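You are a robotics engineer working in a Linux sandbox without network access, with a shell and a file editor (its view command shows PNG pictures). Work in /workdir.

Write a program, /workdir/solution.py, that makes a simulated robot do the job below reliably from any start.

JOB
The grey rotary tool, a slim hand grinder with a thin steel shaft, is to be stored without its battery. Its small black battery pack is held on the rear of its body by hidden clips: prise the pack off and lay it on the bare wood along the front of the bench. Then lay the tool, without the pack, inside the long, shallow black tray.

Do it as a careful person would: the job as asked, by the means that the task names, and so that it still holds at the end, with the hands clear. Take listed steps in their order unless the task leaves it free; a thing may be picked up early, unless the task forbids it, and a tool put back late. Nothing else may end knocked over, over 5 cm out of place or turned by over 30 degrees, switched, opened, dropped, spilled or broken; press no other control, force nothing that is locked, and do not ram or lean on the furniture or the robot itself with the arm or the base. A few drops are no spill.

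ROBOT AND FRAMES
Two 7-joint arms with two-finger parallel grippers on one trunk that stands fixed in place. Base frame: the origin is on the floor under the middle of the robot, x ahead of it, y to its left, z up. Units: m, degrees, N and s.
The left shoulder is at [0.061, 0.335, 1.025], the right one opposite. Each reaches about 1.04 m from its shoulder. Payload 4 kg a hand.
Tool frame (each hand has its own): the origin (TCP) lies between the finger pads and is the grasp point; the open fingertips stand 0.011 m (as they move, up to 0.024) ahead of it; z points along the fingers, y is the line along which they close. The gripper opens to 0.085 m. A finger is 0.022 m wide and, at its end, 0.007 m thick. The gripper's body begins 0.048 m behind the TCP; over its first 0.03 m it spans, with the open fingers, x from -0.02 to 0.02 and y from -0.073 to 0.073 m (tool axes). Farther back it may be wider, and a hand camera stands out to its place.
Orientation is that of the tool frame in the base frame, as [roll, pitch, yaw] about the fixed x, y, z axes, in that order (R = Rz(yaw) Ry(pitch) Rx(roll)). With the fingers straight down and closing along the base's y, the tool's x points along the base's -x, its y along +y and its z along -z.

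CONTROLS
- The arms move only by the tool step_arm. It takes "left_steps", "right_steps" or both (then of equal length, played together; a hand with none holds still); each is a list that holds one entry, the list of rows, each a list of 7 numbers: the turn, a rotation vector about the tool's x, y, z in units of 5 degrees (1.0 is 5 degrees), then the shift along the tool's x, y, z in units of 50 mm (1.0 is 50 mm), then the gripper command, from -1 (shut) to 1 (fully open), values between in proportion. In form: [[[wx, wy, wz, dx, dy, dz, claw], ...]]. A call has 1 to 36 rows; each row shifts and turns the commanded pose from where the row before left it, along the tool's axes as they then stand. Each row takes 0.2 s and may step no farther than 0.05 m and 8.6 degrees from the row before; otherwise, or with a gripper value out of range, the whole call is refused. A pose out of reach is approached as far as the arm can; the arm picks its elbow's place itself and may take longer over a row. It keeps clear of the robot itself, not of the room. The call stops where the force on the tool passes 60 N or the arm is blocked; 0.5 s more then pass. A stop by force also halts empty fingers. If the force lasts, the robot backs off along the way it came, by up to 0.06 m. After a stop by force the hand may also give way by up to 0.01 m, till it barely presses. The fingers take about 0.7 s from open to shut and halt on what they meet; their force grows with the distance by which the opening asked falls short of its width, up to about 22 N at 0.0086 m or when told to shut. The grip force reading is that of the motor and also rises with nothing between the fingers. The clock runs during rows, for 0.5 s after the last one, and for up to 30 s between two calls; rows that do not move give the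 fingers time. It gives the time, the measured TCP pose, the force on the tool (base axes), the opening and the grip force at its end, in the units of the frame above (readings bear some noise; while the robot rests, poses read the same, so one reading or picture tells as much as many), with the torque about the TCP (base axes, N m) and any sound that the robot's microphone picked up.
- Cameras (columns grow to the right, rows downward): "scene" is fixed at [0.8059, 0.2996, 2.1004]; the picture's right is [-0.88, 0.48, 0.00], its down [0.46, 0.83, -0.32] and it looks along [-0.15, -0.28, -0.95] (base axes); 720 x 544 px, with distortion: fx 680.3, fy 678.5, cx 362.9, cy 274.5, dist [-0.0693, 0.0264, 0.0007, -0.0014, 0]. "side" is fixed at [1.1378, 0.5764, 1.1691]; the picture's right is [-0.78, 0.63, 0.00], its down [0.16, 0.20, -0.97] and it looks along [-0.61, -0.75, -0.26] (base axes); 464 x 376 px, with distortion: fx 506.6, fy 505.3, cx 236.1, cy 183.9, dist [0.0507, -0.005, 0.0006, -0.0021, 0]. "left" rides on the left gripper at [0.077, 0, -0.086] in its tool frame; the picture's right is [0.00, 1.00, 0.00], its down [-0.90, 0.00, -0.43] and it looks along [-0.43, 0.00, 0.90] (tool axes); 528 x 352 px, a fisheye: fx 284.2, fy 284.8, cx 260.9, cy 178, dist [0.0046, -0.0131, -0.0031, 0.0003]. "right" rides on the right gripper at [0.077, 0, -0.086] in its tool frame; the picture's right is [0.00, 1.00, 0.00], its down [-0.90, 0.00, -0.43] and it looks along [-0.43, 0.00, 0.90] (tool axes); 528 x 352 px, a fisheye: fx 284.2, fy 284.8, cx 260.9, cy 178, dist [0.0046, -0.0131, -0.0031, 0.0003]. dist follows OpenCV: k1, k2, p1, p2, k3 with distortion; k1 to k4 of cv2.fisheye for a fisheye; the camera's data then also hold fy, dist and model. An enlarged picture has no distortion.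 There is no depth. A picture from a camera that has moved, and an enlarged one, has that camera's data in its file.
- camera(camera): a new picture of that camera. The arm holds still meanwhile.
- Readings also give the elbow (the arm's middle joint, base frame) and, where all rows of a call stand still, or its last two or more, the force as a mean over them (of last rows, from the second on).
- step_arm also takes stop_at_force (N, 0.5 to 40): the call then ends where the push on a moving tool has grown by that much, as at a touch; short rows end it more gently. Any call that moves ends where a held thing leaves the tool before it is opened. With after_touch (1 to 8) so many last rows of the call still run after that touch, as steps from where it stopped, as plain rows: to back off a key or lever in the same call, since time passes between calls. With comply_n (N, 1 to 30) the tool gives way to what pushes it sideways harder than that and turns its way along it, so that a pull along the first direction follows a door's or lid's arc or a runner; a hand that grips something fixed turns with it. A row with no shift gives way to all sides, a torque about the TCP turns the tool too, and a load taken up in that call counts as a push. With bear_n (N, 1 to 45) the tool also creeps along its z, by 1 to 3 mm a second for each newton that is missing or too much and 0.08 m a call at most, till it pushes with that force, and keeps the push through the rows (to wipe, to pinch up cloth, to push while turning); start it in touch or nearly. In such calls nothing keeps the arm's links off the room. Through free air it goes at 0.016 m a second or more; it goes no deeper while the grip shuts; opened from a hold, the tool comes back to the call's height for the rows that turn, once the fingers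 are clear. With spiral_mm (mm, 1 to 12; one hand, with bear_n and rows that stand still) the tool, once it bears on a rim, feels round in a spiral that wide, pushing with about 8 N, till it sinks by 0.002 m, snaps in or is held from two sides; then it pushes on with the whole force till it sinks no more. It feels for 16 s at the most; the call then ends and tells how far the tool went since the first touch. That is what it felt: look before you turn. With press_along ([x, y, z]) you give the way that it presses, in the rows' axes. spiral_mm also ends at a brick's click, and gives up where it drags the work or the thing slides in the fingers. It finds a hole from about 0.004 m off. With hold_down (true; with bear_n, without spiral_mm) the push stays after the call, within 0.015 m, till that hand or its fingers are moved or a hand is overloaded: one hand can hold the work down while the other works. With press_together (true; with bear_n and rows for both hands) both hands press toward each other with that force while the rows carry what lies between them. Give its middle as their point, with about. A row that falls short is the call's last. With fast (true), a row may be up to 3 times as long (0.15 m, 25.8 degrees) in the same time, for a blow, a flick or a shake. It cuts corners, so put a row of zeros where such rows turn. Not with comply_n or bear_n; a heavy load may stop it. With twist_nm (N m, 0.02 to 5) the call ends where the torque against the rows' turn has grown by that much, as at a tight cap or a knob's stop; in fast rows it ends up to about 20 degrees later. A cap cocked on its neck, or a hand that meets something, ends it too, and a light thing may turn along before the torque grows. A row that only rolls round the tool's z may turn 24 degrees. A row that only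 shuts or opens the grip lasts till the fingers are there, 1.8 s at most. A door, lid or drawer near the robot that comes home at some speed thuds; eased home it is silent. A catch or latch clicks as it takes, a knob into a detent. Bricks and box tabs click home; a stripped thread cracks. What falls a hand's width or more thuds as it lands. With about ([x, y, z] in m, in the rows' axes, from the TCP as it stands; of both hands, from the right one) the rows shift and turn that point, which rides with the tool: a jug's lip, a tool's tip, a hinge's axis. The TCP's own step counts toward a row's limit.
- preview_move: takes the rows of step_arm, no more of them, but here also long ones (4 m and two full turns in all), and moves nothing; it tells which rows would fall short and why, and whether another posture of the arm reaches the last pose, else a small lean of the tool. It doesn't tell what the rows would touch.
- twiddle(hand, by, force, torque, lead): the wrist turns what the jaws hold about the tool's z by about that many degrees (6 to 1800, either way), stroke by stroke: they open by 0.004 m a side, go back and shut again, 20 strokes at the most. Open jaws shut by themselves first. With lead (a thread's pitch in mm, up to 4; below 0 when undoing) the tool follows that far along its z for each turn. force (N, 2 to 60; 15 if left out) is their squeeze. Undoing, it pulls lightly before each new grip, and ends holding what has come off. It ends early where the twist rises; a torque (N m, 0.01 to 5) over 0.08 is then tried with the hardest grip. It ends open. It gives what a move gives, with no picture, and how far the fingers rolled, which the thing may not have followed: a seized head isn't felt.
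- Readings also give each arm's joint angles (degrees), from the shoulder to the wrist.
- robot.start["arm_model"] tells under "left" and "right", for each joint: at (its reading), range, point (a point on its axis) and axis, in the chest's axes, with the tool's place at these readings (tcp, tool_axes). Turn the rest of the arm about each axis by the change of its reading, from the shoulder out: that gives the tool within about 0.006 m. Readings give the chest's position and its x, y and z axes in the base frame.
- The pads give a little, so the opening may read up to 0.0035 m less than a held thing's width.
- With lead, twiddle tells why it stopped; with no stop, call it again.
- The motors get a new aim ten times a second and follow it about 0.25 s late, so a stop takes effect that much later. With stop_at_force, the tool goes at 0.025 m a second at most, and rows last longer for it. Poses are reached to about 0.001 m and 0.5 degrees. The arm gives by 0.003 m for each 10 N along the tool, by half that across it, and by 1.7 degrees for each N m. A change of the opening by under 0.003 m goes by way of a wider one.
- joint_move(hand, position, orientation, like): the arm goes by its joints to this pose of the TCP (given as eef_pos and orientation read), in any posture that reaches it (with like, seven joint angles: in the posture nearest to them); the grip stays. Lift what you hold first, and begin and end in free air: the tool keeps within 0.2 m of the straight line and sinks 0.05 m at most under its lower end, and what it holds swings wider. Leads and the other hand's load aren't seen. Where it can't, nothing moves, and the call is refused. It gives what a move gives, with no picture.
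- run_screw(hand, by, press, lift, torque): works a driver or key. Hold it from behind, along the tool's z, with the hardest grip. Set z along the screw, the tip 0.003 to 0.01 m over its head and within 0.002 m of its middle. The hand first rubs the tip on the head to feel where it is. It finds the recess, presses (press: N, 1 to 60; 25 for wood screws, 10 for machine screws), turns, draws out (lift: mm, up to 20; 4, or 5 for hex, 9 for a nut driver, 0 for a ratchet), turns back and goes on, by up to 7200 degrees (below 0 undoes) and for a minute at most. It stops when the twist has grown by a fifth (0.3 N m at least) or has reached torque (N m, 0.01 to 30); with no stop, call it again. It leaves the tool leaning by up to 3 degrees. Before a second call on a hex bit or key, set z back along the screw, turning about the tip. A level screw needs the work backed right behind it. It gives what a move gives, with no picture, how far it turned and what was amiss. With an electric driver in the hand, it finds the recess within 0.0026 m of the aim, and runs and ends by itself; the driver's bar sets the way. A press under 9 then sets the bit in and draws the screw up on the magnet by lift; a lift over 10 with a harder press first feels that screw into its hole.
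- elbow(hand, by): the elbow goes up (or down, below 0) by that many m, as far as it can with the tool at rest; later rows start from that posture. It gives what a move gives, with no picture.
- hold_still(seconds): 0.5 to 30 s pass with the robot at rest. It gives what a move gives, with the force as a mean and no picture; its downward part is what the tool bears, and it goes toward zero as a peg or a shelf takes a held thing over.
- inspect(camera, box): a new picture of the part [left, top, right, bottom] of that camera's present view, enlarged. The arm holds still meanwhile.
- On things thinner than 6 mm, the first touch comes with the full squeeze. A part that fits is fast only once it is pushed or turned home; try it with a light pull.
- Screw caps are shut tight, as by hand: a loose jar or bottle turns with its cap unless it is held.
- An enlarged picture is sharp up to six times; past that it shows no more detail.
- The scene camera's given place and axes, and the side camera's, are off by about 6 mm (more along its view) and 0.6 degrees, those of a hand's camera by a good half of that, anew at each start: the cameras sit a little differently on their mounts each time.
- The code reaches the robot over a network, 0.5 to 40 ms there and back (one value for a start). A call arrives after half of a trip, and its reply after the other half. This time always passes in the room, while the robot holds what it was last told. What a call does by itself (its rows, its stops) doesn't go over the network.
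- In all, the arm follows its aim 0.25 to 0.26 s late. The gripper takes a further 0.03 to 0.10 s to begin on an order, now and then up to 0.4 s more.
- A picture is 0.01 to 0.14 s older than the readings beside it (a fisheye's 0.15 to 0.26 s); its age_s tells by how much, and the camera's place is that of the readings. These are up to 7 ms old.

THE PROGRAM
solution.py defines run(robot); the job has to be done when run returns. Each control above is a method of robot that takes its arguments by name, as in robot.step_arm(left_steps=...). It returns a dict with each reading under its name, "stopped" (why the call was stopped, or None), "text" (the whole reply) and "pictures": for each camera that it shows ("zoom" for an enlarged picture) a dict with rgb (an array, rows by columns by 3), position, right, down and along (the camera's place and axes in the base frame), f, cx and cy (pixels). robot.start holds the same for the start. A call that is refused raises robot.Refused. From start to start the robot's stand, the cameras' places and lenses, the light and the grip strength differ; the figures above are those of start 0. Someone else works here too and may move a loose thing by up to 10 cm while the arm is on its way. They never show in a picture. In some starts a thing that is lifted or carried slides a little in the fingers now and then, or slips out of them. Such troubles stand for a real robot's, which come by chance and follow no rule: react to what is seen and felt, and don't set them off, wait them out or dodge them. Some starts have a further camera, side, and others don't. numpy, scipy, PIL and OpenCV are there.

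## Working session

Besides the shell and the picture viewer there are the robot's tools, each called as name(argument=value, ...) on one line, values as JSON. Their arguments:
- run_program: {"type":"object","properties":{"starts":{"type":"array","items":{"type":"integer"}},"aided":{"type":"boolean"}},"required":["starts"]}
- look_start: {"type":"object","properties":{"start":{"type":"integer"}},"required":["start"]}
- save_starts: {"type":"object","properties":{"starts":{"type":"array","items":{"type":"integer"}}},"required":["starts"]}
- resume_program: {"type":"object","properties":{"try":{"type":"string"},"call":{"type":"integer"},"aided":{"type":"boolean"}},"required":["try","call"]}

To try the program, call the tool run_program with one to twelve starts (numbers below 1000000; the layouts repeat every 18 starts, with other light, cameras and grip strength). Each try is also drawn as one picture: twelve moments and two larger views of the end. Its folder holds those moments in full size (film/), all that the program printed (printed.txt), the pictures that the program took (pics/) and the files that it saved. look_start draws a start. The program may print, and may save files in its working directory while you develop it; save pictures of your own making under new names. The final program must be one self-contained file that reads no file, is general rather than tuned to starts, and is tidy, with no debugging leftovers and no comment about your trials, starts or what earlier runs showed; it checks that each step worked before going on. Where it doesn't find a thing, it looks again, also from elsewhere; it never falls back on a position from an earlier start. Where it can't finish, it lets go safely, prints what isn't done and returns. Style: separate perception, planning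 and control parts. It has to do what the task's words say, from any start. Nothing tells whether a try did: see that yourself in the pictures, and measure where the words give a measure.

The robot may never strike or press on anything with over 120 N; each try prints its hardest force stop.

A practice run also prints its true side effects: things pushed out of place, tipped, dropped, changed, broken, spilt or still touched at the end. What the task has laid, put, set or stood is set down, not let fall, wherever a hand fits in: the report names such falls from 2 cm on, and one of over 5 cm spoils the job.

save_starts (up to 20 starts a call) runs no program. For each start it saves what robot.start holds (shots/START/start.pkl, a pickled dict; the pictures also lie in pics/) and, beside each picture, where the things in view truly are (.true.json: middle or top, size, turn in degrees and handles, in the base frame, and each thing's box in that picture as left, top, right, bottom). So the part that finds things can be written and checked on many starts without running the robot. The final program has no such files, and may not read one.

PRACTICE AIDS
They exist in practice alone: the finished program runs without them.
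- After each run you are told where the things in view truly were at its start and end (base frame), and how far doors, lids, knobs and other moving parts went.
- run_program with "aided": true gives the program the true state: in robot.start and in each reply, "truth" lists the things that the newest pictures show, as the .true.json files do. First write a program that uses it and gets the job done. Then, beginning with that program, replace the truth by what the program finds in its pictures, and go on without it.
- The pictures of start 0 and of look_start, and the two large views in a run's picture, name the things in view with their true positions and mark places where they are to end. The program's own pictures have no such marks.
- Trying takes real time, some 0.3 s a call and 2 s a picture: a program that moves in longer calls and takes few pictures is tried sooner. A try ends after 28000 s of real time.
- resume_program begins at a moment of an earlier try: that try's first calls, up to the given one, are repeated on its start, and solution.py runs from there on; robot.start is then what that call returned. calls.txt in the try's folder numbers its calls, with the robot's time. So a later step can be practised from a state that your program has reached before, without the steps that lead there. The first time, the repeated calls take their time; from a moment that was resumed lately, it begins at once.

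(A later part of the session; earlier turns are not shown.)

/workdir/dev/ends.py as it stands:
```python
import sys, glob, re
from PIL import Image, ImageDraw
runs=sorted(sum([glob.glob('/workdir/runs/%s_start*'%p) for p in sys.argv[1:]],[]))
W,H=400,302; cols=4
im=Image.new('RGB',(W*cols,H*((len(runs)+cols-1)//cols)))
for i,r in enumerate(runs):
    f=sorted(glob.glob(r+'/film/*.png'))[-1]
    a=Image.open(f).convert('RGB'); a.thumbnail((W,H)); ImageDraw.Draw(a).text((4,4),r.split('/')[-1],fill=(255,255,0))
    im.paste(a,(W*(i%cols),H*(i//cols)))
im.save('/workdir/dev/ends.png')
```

run_program(starts=[228,229,230,231,232,233,300,301,302,303,304,305])

```text
start 228: the program ran to its end; ended at 130 s after 78 calls; force stops 0; side effects: none; picture: runs/029_start228/film.png
truly, at the start (base frame, m): rotary tool middle [0.686, -0.15, 0.877], turned 180.0 degrees; bench front strip top [0.755, 0.45, 0.86], turned -90.0 degrees; black tool tray top [0.75, 0.15, 0.863], turned -90.0 degrees; rotary tool battery pack middle [0.642, -0.15, 0.901], turned 180.0 degrees; rotary tool switch middle [0.713, -0.15, 0.897], slid to 0.0 (shut 0.0, open 0.012); black tool tray middle [0.75, 0.15, 0.869], turned -90.0 degrees
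truly, at the end (base frame, m): rotary tool middle [0.751, 0.196, 0.881], turned 90.0 degrees; bench front strip top [0.755, 0.45, 0.86], turned -90.0 degrees; black tool tray top [0.75, 0.15, 0.863], turned -90.0 degrees; rotary tool battery pack middle [0.727, -0.368, 0.867], turned 155.0 degrees
truly, parts that move: rotary tool switch slides from 0 (shut) to 12 (open) mm: 0 at the start, 0 to 0 on the way, 0 at the end; rotary tool spindle turns from 0 (shut) to 360 (open) degrees: 0 at the start, 0 to 0 on the way, -0 at the end; top tool chest drawer slides from 0 (shut) to 375 (open) mm: 0 at the start, 0 to 0 on the way, 0 at the end; heat dial turns from 0 (shut) to 180 (open) degrees: 0 at the start, 0 to 0 on the way, 0 at the end; spare pot's shaft turns from 0 (shut) to 300 (open) degrees: 0 at the start, 0 to 0 on the way, 0 at the end; soldering station switch turns from -20 (shut) to 20 (open) degrees: -20 at the start, -20 to -20 on the way, -20 at the end; second tool chest drawer slides from 0 (shut) to 375 (open) mm: 0 at the start, 0 to 0 on the way, 0 at the end; third tool chest drawer slides from 0 (shut) to 375 (open) mm: 0 at the start, 0 to 0 on the way, 0 at the end
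Setback: the tool has moved.
Done: the pack lies on the wood and the tool in the tray.

start 229: the program ran to its end; ended at 118 s after 70 calls; force stops 0; side effects: none; picture: runs/029_start229/film.png
truly, at the start (base frame, m): rotary tool middle [0.686, -0.15, 0.877], turned 180.0 degrees; bench front strip top [0.755, 0.45, 0.86], turned -90.0 degrees; black tool tray top [0.75, 0.15, 0.863], turned -90.0 degrees; rotary tool battery pack middle [0.642, -0.15, 0.901], turned 180.0 degrees; rotary tool switch middle [0.713, -0.15, 0.897], slid to 0.0 (shut 0.0, open 0.012); black tool tray middle [0.75, 0.15, 0.869], turned -90.0 degrees
truly, at the end (base frame, m): rotary tool middle [0.752, 0.198, 0.881], turned 90.0 degrees; bench front strip top [0.755, 0.45, 0.86], turned -90.0 degrees; black tool tray top [0.75, 0.15, 0.863], turned -90.0 degrees; rotary tool battery pack middle [0.728, -0.371, 0.867], turned 154.0 degrees
truly, parts that move: rotary tool switch slides from 0 (shut) to 12 (open) mm: 0 at the start, 0 to 0 on the way, 0 at the end; rotary tool spindle turns from 0 (shut) to 360 (open) degrees: 0 at the start, 0 to 0 on the way, -0 at the end; top tool chest drawer slides from 0 (shut) to 375 (open) mm: 0 at the start, 0 to 0 on the way, 0 at the end; spare pot's shaft turns from 0 (shut) to 300 (open) degrees: 0 at the start, 0 to 0 on the way, 0 at the end; soldering station switch turns from -20 (shut) to 20 (open) degrees: -20 at the start, -20 to -20 on the way, -20 at the end; heat dial turns from 0 (shut) to 180 (open) degrees: 0 at the start, 0 to 0 on the way, 0 at the end; second tool chest drawer slides from 0 (shut) to 375 (open) mm: 0 at the start, 0 to 0 on the way, 0 at the end; third tool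 chest drawer slides from 0 (shut) to 375 (open) mm: 0 at the start, 0 to 0 on the way, 0 at the end
Done: the pack lies on the wood and the tool in the tray.

start 230: the program ran to its end; ended at 138 s after 83 calls; force stops 0; side effects: none; picture: runs/029_start230/film.png
truly, at the start (base frame, m): rotary tool middle [0.686, -0.15, 0.877], turned 180.0 degrees; bench front strip top [0.755, 0.45, 0.86], turned -90.0 degrees; black tool tray top [0.75, 0.15, 0.863], turned -90.0 degrees; rotary tool battery pack middle [0.642, -0.15, 0.901], turned 180.0 degrees; rotary tool switch middle [0.713, -0.15, 0.897], slid to 0.0 (shut 0.0, open 0.012); black tool tray middle [0.75, 0.15, 0.869], turned -90.0 degrees
truly, at the end (base frame, m): rotary tool middle [0.753, 0.198, 0.881], turned 89.0 degrees; bench front strip top [0.755, 0.45, 0.86], turned -90.0 degrees; black tool tray top [0.75, 0.15, 0.863], turned -90.0 degrees; rotary tool battery pack middle [0.729, -0.372, 0.867], turned 155.0 degrees
truly, parts that move: rotary tool switch slides from 0 (shut) to 12 (open) mm: 0 at the start, 0 to 0 on the way, 0 at the end; rotary tool spindle turns from 0 (shut) to 360 (open) degrees: 0 at the start, 0 to 0 on the way, -0 at the end; top tool chest drawer slides from 0 (shut) to 375 (open) mm: 0 at the start, 0 to 0 on the way, 0 at the end; spare pot's shaft turns from 0 (shut) to 300 (open) degrees: 0 at the start, 0 to 0 on the way, 0 at the end; soldering station switch turns from -20 (shut) to 20 (open) degrees: -20 at the start, -20 to -20 on the way, -20 at the end; heat dial turns from 0 (shut) to 180 (open) degrees: 0 at the start, 0 to 0 on the way, 0 at the end; second tool chest drawer slides from 0 (shut) to 375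 (open) mm: 0 at the start, 0 to 0 on the way, 0 at the end; third tool chest drawer slides from 0 (shut) to 375 (open) mm: 0 at the start, 0 to 0 on the way, 0 at the end
Setback: what the left hand held has slipped.
Done: the pack lies on the wood and the tool in the tray.

start 231: the program ran to its end; ended at 169 s after 112 calls; force stops 0; side effects: none; picture: runs/029_start231/film.png
truly, at the start (base frame, m): rotary tool middle [0.686, -0.15, 0.877], turned 180.0 degrees; bench front strip top [0.755, 0.45, 0.86], turned -90.0 degrees; black tool tray top [0.75, 0.15, 0.863], turned -90.0 degrees; rotary tool battery pack middle [0.642, -0.15, 0.901], turned 180.0 degrees; rotary tool switch middle [0.713, -0.15, 0.897], slid to 0.0 (shut 0.0, open 0.012)
truly, at the end (base frame, m): rotary tool middle [0.752, 0.193, 0.881], turned 90.0 degrees; bench front strip top [0.755, 0.45, 0.86], turned -90.0 degrees; black tool tray top [0.75, 0.15, 0.863], turned -90.0 degrees; rotary tool battery pack middle [0.729, -0.37, 0.867], turned 156.0 degrees
truly, parts that move: rotary tool switch slides from 0 (shut) to 12 (open) mm: 0 at the start, 0 to 0 on the way, 0 at the end; rotary tool spindle turns from 0 (shut) to 360 (open) degrees: 0 at the start, 0 to 0 on the way, 0 at the end; soldering station switch turns from -20 (shut) to 20 (open) degrees: -20 at the start, -20 to -20 on the way, -20 at the end; top tool chest drawer slides from 0 (shut) to 375 (open) mm: 0 at the start, 0 to 0 on the way, 0 at the end; heat dial turns from 0 (shut) to 180 (open) degrees: 0 at the start, 0 to 0 on the way, 0 at the end; spare pot's shaft turns from 0 (shut) to 300 (open) degrees: 0 at the start, 0 to 0 on the way, 0 at the end;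 second tool chest drawer slides from 0 (shut) to 375 (open) mm: 0 at the start, 0 to 0 on the way, 0 at the end; third tool chest drawer slides from 0 (shut) to 375 (open) mm: 0 at the start, 0 to 0 on the way, 0 at the end
Setback: what the left hand held has slipped.
Setback: what the left hand held has slipped.
Done: the pack lies on the wood and the tool in the tray.

start 232: the program ran to its end; ended at 130 s after 83 calls; force stops 0; side effects: none; picture: runs/029_start232/film.png
truly, at the start (base frame, m): rotary tool middle [0.686, -0.15, 0.877], turned 180.0 degrees; bench front strip top [0.755, 0.45, 0.86], turned -90.0 degrees; black tool tray top [0.75, 0.15, 0.863], turned -90.0 degrees; rotary tool battery pack middle [0.642, -0.15, 0.901], turned 180.0 degrees; rotary tool switch middle [0.713, -0.15, 0.897], slid to 0.0 (shut 0.0, open 0.012)
truly, at the end (base frame, m): rotary tool middle [0.751, 0.194, 0.881], turned 90.0 degrees; bench front strip top [0.755, 0.45, 0.86], turned -90.0 degrees; black tool tray top [0.75, 0.15, 0.863], turned -90.0 degrees; rotary tool battery pack middle [0.732, -0.366, 0.867], turned 155.0 degrees
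truly, parts that move: rotary tool switch slides from 0 (shut) to 12 (open) mm: 0 at the start, 0 to 0 on the way, 0 at the end; rotary tool spindle turns from 0 (shut) to 360 (open) degrees: 0 at the start, 0 to 0 on the way, -0 at the end; top tool chest drawer slides from 0 (shut) to 375 (open) mm: 0 at the start, 0 to 0 on the way, 0 at the end; spare pot's shaft turns from 0 (shut) to 300 (open) degrees: 0 at the start, 0 to 0 on the way, 0 at the end; soldering station switch turns from -20 (shut) to 20 (open) degrees: -20 at the start, -20 to -20 on the way, -20 at the end; heat dial turns from 0 (shut) to 180 (open) degrees: 0 at the start, 0 to 0 on the way, 0 at the end; second tool chest drawer slides from 0 (shut) to 375 (open) mm: 0 at the start, 0 to 0 on the way, 0 at the end; third tool chest drawer slides from 0 (shut) to 375 (open) mm: 0 at the start, 0 to 0 on the way, 0 at the end
Setback: the tool has moved.
Done: the pack lies on the wood and the tool in the tray.

start 233: the program ran to its end; ended at 137 s after 86 calls; force stops 0; side effects: none; picture: runs/029_start233/film.png
truly, at the start (base frame, m): rotary tool middle [0.686, -0.15, 0.877], turned 180.0 degrees; bench front strip top [0.755, 0.45, 0.86], turned -90.0 degrees; black tool tray top [0.75, 0.15, 0.863], turned -90.0 degrees; rotary tool battery pack middle [0.642, -0.15, 0.901], turned 180.0 degrees; rotary tool switch middle [0.713, -0.15, 0.897], slid to 0.0 (shut 0.0, open 0.012); rotary tool spindle middle [0.815, -0.15, 0.877], turned to 0.0 degrees (shut 0.0, open 360.0)
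truly, at the end (base frame, m): rotary tool middle [0.751, 0.195, 0.881], turned 90.0 degrees; bench front strip top [0.755, 0.45, 0.86], turned -90.0 degrees; black tool tray top [0.75, 0.15, 0.863], turned -90.0 degrees; rotary tool battery pack middle [0.727, -0.368, 0.867], turned 154.0 degrees
truly, parts that move: rotary tool switch slides from 0 (shut) to 12 (open) mm: 0 at the start, 0 to 0 on the way, 0 at the end; rotary tool spindle turns from 0 (shut) to 360 (open) degrees: 0 at the start, 0 to 0 on the way, -0 at the end; top tool chest drawer slides from 0 (shut) to 375 (open) mm: 0 at the start, 0 to 0 on the way, 0 at the end; spare pot's shaft turns from 0 (shut) to 300 (open) degrees: 0 at the start, 0 to 0 on the way, 0 at the end; soldering station switch turns from -20 (shut) to 20 (open) degrees: -20 at the start, -20 to -20 on the way, -20 at the end; heat dial turns from 0 (shut) to 180 (open) degrees: 0 at the start, 0 to 0 on the way, 0 at the end; second tool chest drawer slides from 0 (shut) to 375 (open) mm: 0 at the start, 0 to 0 on the way, 0 at the end; third tool chest drawer slides from 0 (shut) to 375 (open) mm: 0 at the start, 0 to 0 on the way, 0 at the end
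Setback: the tool has moved.
Done: the pack lies on the wood and the tool in the tray.

start 300: the program ran to its end; ended at 125 s after 73 calls; force stops 0; side effects: none; picture: runs/029_start300/film.png
truly, at the start (base frame, m): rotary tool middle [0.686, -0.15, 0.877], turned 180.0 degrees; bench front strip top [0.755, 0.45, 0.86], turned -90.0 degrees; black tool tray top [0.75, 0.15, 0.863], turned -90.0 degrees; rotary tool battery pack middle [0.642, -0.15, 0.901], turned 180.0 degrees; rotary tool switch middle [0.713, -0.15, 0.897], slid to 0.0 (shut 0.0, open 0.012)
truly, at the end (base frame, m): rotary tool middle [0.752, 0.194, 0.881], turned 90.0 degrees; bench front strip top [0.755, 0.45, 0.86], turned -90.0 degrees; black tool tray top [0.75, 0.15, 0.863], turned -90.0 degrees; rotary tool battery pack middle [0.728, -0.371, 0.867], turned 155.0 degrees
truly, parts that move: rotary tool switch slides from 0 (shut) to 12 (open) mm: 0 at the start, 0 to 0 on the way, 0 at the end; rotary tool spindle turns from 0 (shut) to 360 (open) degrees: 0 at the start, 0 to 0 on the way, -0 at the end; spare pot's shaft turns from 0 (shut) to 300 (open) degrees: 0 at the start, 0 to 0 on the way, 0 at the end; top tool chest drawer slides from 0 (shut) to 375 (open) mm: 0 at the start, 0 to 0 on the way, 0 at the end; soldering station switch turns from -20 (shut) to 20 (open) degrees: -20 at the start, -20 to -20 on the way, -20 at the end; heat dial turns from 0 (shut) to 180 (open) degrees: 0 at the start, 0 to 0 on the way, 0 at the end; second tool chest drawer slides from 0 (shut) to 375 (open) mm: 0 at the start, 0 to 0 on the way, 0 at the end; third tool chest drawer slides from 0 (shut) to 375 (open) mm: 0 at the start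, 0 to 0 on the way, 0 at the end
Done: the pack lies on the wood and the tool in the tray.

start 301: the program ran to its end; ended at 132 s after 83 calls; force stops 0; side effects: none; picture: runs/029_start301/film.png
truly, at the start (base frame, m): rotary tool middle [0.686, -0.15, 0.877], turned 180.0 degrees; bench front strip top [0.755, 0.45, 0.86], turned -90.0 degrees; black tool tray top [0.75, 0.15, 0.863], turned -90.0 degrees; rotary tool battery pack middle [0.642, -0.15, 0.901], turned 180.0 degrees; black tool tray middle [0.75, 0.15, 0.869], turned -90.0 degrees; rotary tool switch middle [0.713, -0.15, 0.897], slid to 0.0 (shut 0.0, open 0.012)
truly, at the end (base frame, m): rotary tool middle [0.751, 0.106, 0.881], turned -90.0 degrees; bench front strip top [0.755, 0.45, 0.86], turned -90.0 degrees; black tool tray top [0.75, 0.15, 0.863], turned -90.0 degrees; rotary tool battery pack middle [0.73, -0.366, 0.867], turned 154.0 degrees
truly, parts that move: rotary tool switch slides from 0 (shut) to 12 (open) mm: 0 at the start, 0 to 0 on the way, 0 at the end; rotary tool spindle turns from 0 (shut) to 360 (open) degrees: 0 at the start, 0 to 0 on the way, -0 at the end; top tool chest drawer slides from 0 (shut) to 375 (open) mm: 0 at the start, 0 to 0 on the way, 0 at the end; spare pot's shaft turns from 0 (shut) to 300 (open) degrees: 0 at the start, 0 to 0 on the way, 0 at the end; soldering station switch turns from -20 (shut) to 20 (open) degrees: -20 at the start, -20 to -20 on the way, -20 at the end; heat dial turns from 0 (shut) to 180 (open) degrees: 0 at the start, 0 to 0 on the way, 0 at the end; second tool chest drawer slides from 0 (shut) to 375 (open) mm: 0 at the start, 0 to 0 on the way, 0 at the end; third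 tool chest drawer slides from 0 (shut) to 375 (open) mm: 0 at the start, 0 to 0 on the way, 0 at the end
Setback: the tool has moved.
Done: the pack lies on the wood and the tool in the tray.

start 302: the program ran to its end; ended at 116 s after 70 calls; force stops 0; side effects: none; picture: runs/029_start302/film.png
truly, at the start (base frame, m): rotary tool middle [0.686, -0.15, 0.877], turned 180.0 degrees; bench front strip top [0.755, 0.45, 0.86], turned -90.0 degrees; black tool tray top [0.75, 0.15, 0.863], turned -90.0 degrees; rotary tool battery pack middle [0.642, -0.15, 0.901], turned 180.0 degrees; black tool tray middle [0.75, 0.15, 0.869], turned -90.0 degrees; rotary tool switch middle [0.713, -0.15, 0.897], slid to 0.0 (shut 0.0, open 0.012)
truly, at the end (base frame, m): rotary tool middle [0.75, 0.198, 0.881], turned 90.0 degrees; bench front strip top [0.755, 0.45, 0.86], turned -90.0 degrees; black tool tray top [0.75, 0.15, 0.863], turned -90.0 degrees; rotary tool battery pack middle [0.73, -0.371, 0.867], turned 155.0 degrees
truly, parts that move: rotary tool switch slides from 0 (shut) to 12 (open) mm: 0 at the start, 0 to 0 on the way, 0 at the end; rotary tool spindle turns from 0 (shut) to 360 (open) degrees: 0 at the start, 0 to 0 on the way, -0 at the end; top tool chest drawer slides from 0 (shut) to 375 (open) mm: 0 at the start, 0 to 0 on the way, 0 at the end; heat dial turns from 0 (shut) to 180 (open) degrees: 0 at the start, 0 to 0 on the way, 0 at the end; spare pot's shaft turns from 0 (shut) to 300 (open) degrees: 0 at the start, 0 to 0 on the way, 0 at the end; soldering station switch turns from -20 (shut) to 20 (open) degrees: -20 at the start, -20 to -20 on the way, -20 at the end; second tool chest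 drawer slides from 0 (shut) to 375 (open) mm: 0 at the start, 0 to 0 on the way, 0 at the end; third tool chest drawer slides from 0 (shut) to 375 (open) mm: 0 at the start, 0 to 0 on the way, 0 at the end
Done: the pack lies on the wood and the tool in the tray.

start 303: the program ran to its end; ended at 148 s after 92 calls; force stops 0; side effects: none; picture: runs/029_start303/film.png
truly, at the start (base frame, m): rotary tool middle [0.686, -0.15, 0.877], turned 180.0 degrees; bench front strip top [0.755, 0.45, 0.86], turned -90.0 degrees; black tool tray top [0.75, 0.15, 0.863], turned -90.0 degrees; rotary tool battery pack middle [0.642, -0.15, 0.901], turned 180.0 degrees; black tool tray middle [0.75, 0.15, 0.869], turned -90.0 degrees
truly, at the end (base frame, m): rotary tool middle [0.75, 0.198, 0.881], turned 90.0 degrees; bench front strip top [0.755, 0.45, 0.86], turned -90.0 degrees; black tool tray top [0.75, 0.15, 0.863], turned -90.0 degrees; rotary tool battery pack middle [0.73, -0.357, 0.867], turned 154.0 degrees
truly, parts that move: rotary tool switch slides from 0 (shut) to 12 (open) mm: 0 at the start, 0 to 0 on the way, 0 at the end; rotary tool spindle turns from 0 (shut) to 360 (open) degrees: 0 at the start, 0 to 0 on the way, -0 at the end; top tool chest drawer slides from 0 (shut) to 375 (open) mm: 0 at the start, 0 to 0 on the way, 0 at the end; heat dial turns from 0 (shut) to 180 (open) degrees: 0 at the start, 0 to 0 on the way, 0 at the end; spare pot's shaft turns from 0 (shut) to 300 (open) degrees: 0 at the start, 0 to 0 on the way, 0 at the end; soldering station switch turns from -20 (shut) to 20 (open) degrees: -20 at the start, -20 to -20 on the way, -20 at the end; second tool chest drawer slides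 from 0 (shut) to 375 (open) mm: 0 at the start, 0 to 0 on the way, 0 at the end; third tool chest drawer slides from 0 (shut) to 375 (open) mm: 0 at the start, 0 to 0 on the way, 0 at the end
Setback: the tool has moved.
Setback: what the left hand held has slipped.
Done: the pack lies on the wood and the tool in the tray.

start 304: the program ran to its end; ended at 123 s after 72 calls; force stops 0; side effects: none; picture: runs/029_start304/film.png
truly, at the start (base frame, m): rotary tool middle [0.686, -0.15, 0.877], turned 180.0 degrees; bench front strip top [0.755, 0.45, 0.86], turned -90.0 degrees; black tool tray top [0.75, 0.15, 0.863], turned -90.0 degrees; rotary tool battery pack middle [0.642, -0.15, 0.901], turned 180.0 degrees; rotary tool switch middle [0.713, -0.15, 0.897], slid to 0.0 (shut 0.0, open 0.012); black tool tray middle [0.75, 0.15, 0.869], turned -90.0 degrees; rotary tool spindle middle [0.815, -0.15, 0.877], turned to 0.0 degrees (shut 0.0, open 360.0)
truly, at the end (base frame, m): rotary tool middle [0.75, 0.196, 0.881], turned 90.0 degrees; bench front strip top [0.755, 0.45, 0.86], turned -90.0 degrees; black tool tray top [0.75, 0.15, 0.863], turned -90.0 degrees; rotary tool battery pack middle [0.728, -0.368, 0.867], turned 154.0 degrees
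truly, parts that move: rotary tool switch slides from 0 (shut) to 12 (open) mm: 0 at the start, 0 to 0 on the way, 0 at the end; rotary tool spindle turns from 0 (shut) to 360 (open) degrees: 0 at the start, 0 to 0 on the way, -0 at the end; top tool chest drawer slides from 0 (shut) to 375 (open) mm: 0 at the start, 0 to 0 on the way, 0 at the end; spare pot's shaft turns from 0 (shut) to 300 (open) degrees: 0 at the start, 0 to 0 on the way, 0 at the end; soldering station switch turns from -20 (shut) to 20 (open) degrees: -20 at the start, -20 to -20 on the way, -20 at the end; heat dial turns from 0 (shut) to 180 (open) degrees: 0 at the start, 0 to 0 on the way, 0 at the end; second tool chest drawer slides from 0 (shut) to 375 (open) mm: 0 at the start, 0 to 0 on the way, 0 at the end; third tool chest drawer slides from 0 (shut) to 375 (open) mm: 0 at the start, 0 to 0 on the way, 0 at the end
Done: the pack lies on the wood and the tool in the tray.

start 305: the program ran to its end; ended at 139 s after 84 calls; force stops 0; side effects: none; picture: runs/029_start305/film.png
truly, at the start (base frame, m): rotary tool middle [0.686, -0.15, 0.877], turned 180.0 degrees; bench front strip top [0.755, 0.45, 0.86], turned -90.0 degrees; black tool tray top [0.75, 0.15, 0.863], turned -90.0 degrees; rotary tool battery pack middle [0.642, -0.15, 0.901], turned 180.0 degrees; rotary tool switch middle [0.713, -0.15, 0.897], slid to 0.0 (shut 0.0, open 0.012); rotary tool spindle middle [0.815, -0.15, 0.877], turned to 0.0 degrees (shut 0.0, open 360.0)
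truly, at the end (base frame, m): rotary tool middle [0.75, 0.195, 0.881], turned 89.0 degrees; bench front strip top [0.755, 0.45, 0.86], turned -90.0 degrees; black tool tray top [0.75, 0.15, 0.863], turned -90.0 degrees; rotary tool battery pack middle [0.729, -0.371, 0.867], turned 156.0 degrees
truly, parts that move: rotary tool switch slides from 0 (shut) to 12 (open) mm: 0 at the start, 0 to 0 on the way, 0 at the end; rotary tool spindle turns from 0 (shut) to 360 (open) degrees: 0 at the start, 0 to 0 on the way, -0 at the end; top tool chest drawer slides from 0 (shut) to 375 (open) mm: 0 at the start, 0 to 0 on the way, 0 at the end; spare pot's shaft turns from 0 (shut) to 300 (open) degrees: 0 at the start, 0 to 0 on the way, 0 at the end; soldering station switch turns from -20 (shut) to 20 (open) degrees: -20 at the start, -20 to -20 on the way, -20 at the end; heat dial turns from 0 (shut) to 180 (open) degrees: 0 at the start, 0 to 0 on the way, 0 at the end; second tool chest drawer slides from 0 (shut) to 375 (open) mm: 0 at the start, 0 to 0 on the way, 0 at the end; third tool chest drawer slides from 0 (shut) to 375 (open) mm: 0 at the start, 0 to 0 on the way, 0 at the end
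Done: the pack lies on the wood and the tool in the tray.
```

```bash
cd /workdir && python dev/ends.py 029 && cmp solution.py runs/029_start305/solution.py && echo same-as-run; grep -n -i "open(\|pickle\|truth\|trial\|debug\|TODO\|start [0-9]" solution.py | head; sed -n 1,40p solution.py
```

```text
same-as-run
"""Take the battery pack off the rotary tool, lay it on the bare wood, and lay the tool in the tray.

One hand holds the tool's rear down on the bench while the other prises the pack off. Every step
begins with a look and ends with a check; after a setback the hands let go and the scene is read anew.
Lengths are in metres and angles in degrees, in the robot's base frame, unless a name says otherwise.
"""
from collections import deque
from contextlib import suppress
from dataclasses import dataclass
from functools import lru_cache
from itertools import islice, product

import cv2
import numpy as np
from scipy.ndimage import maximum_filter1d
from scipy.optimize import minimize
from scipy.spatial import ConvexHull
from scipy.spatial.transform import Rotation
from scipy.stats import siegelslopes

# ------------------------------------------------------------------------------------------ geometry

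UP = np.array([0.0, 0.0, 1.0])


def unit(vectors):
    vectors = np.asarray(vectors, float)
    return vectors / (np.linalg.norm(vectors, axis=-1, keepdims=True) + 1e-12)


def rotation(vector):
    return cv2.Rodrigues(np.asarray(vector, float))[0]


def turn(axis, degrees):
    return rotation(np.eye(3)['xyz'.index(axis)] * np.radians(degrees))


def wrap(degrees, period=360.0):
    return (degrees + period / 2) % period - period / 2
```

View /workdir/dev/ends.png

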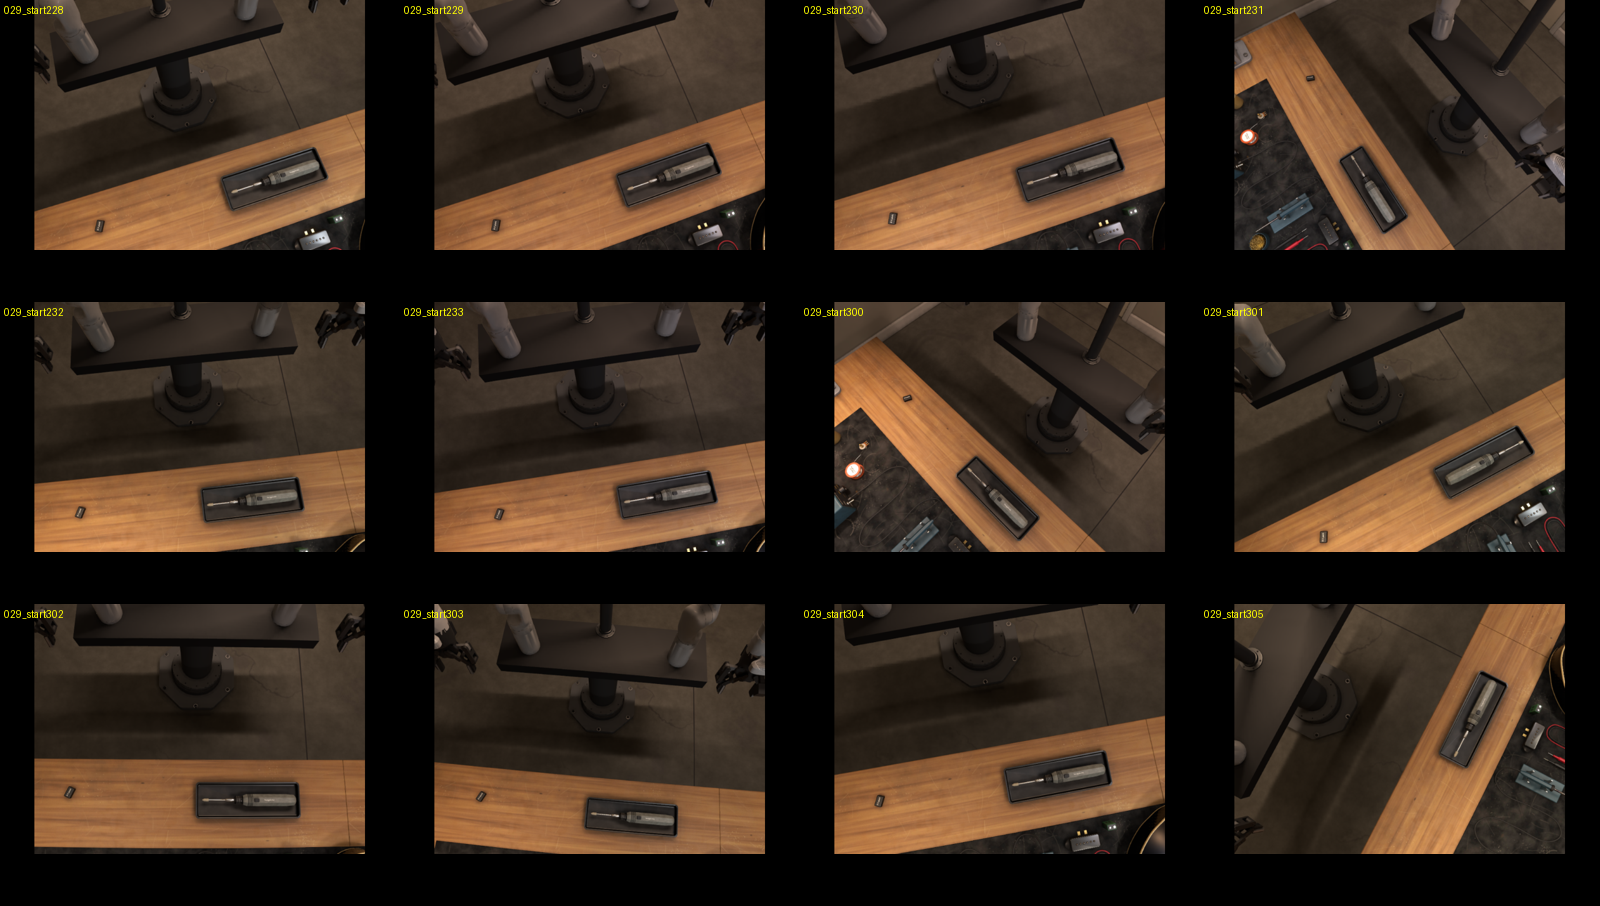

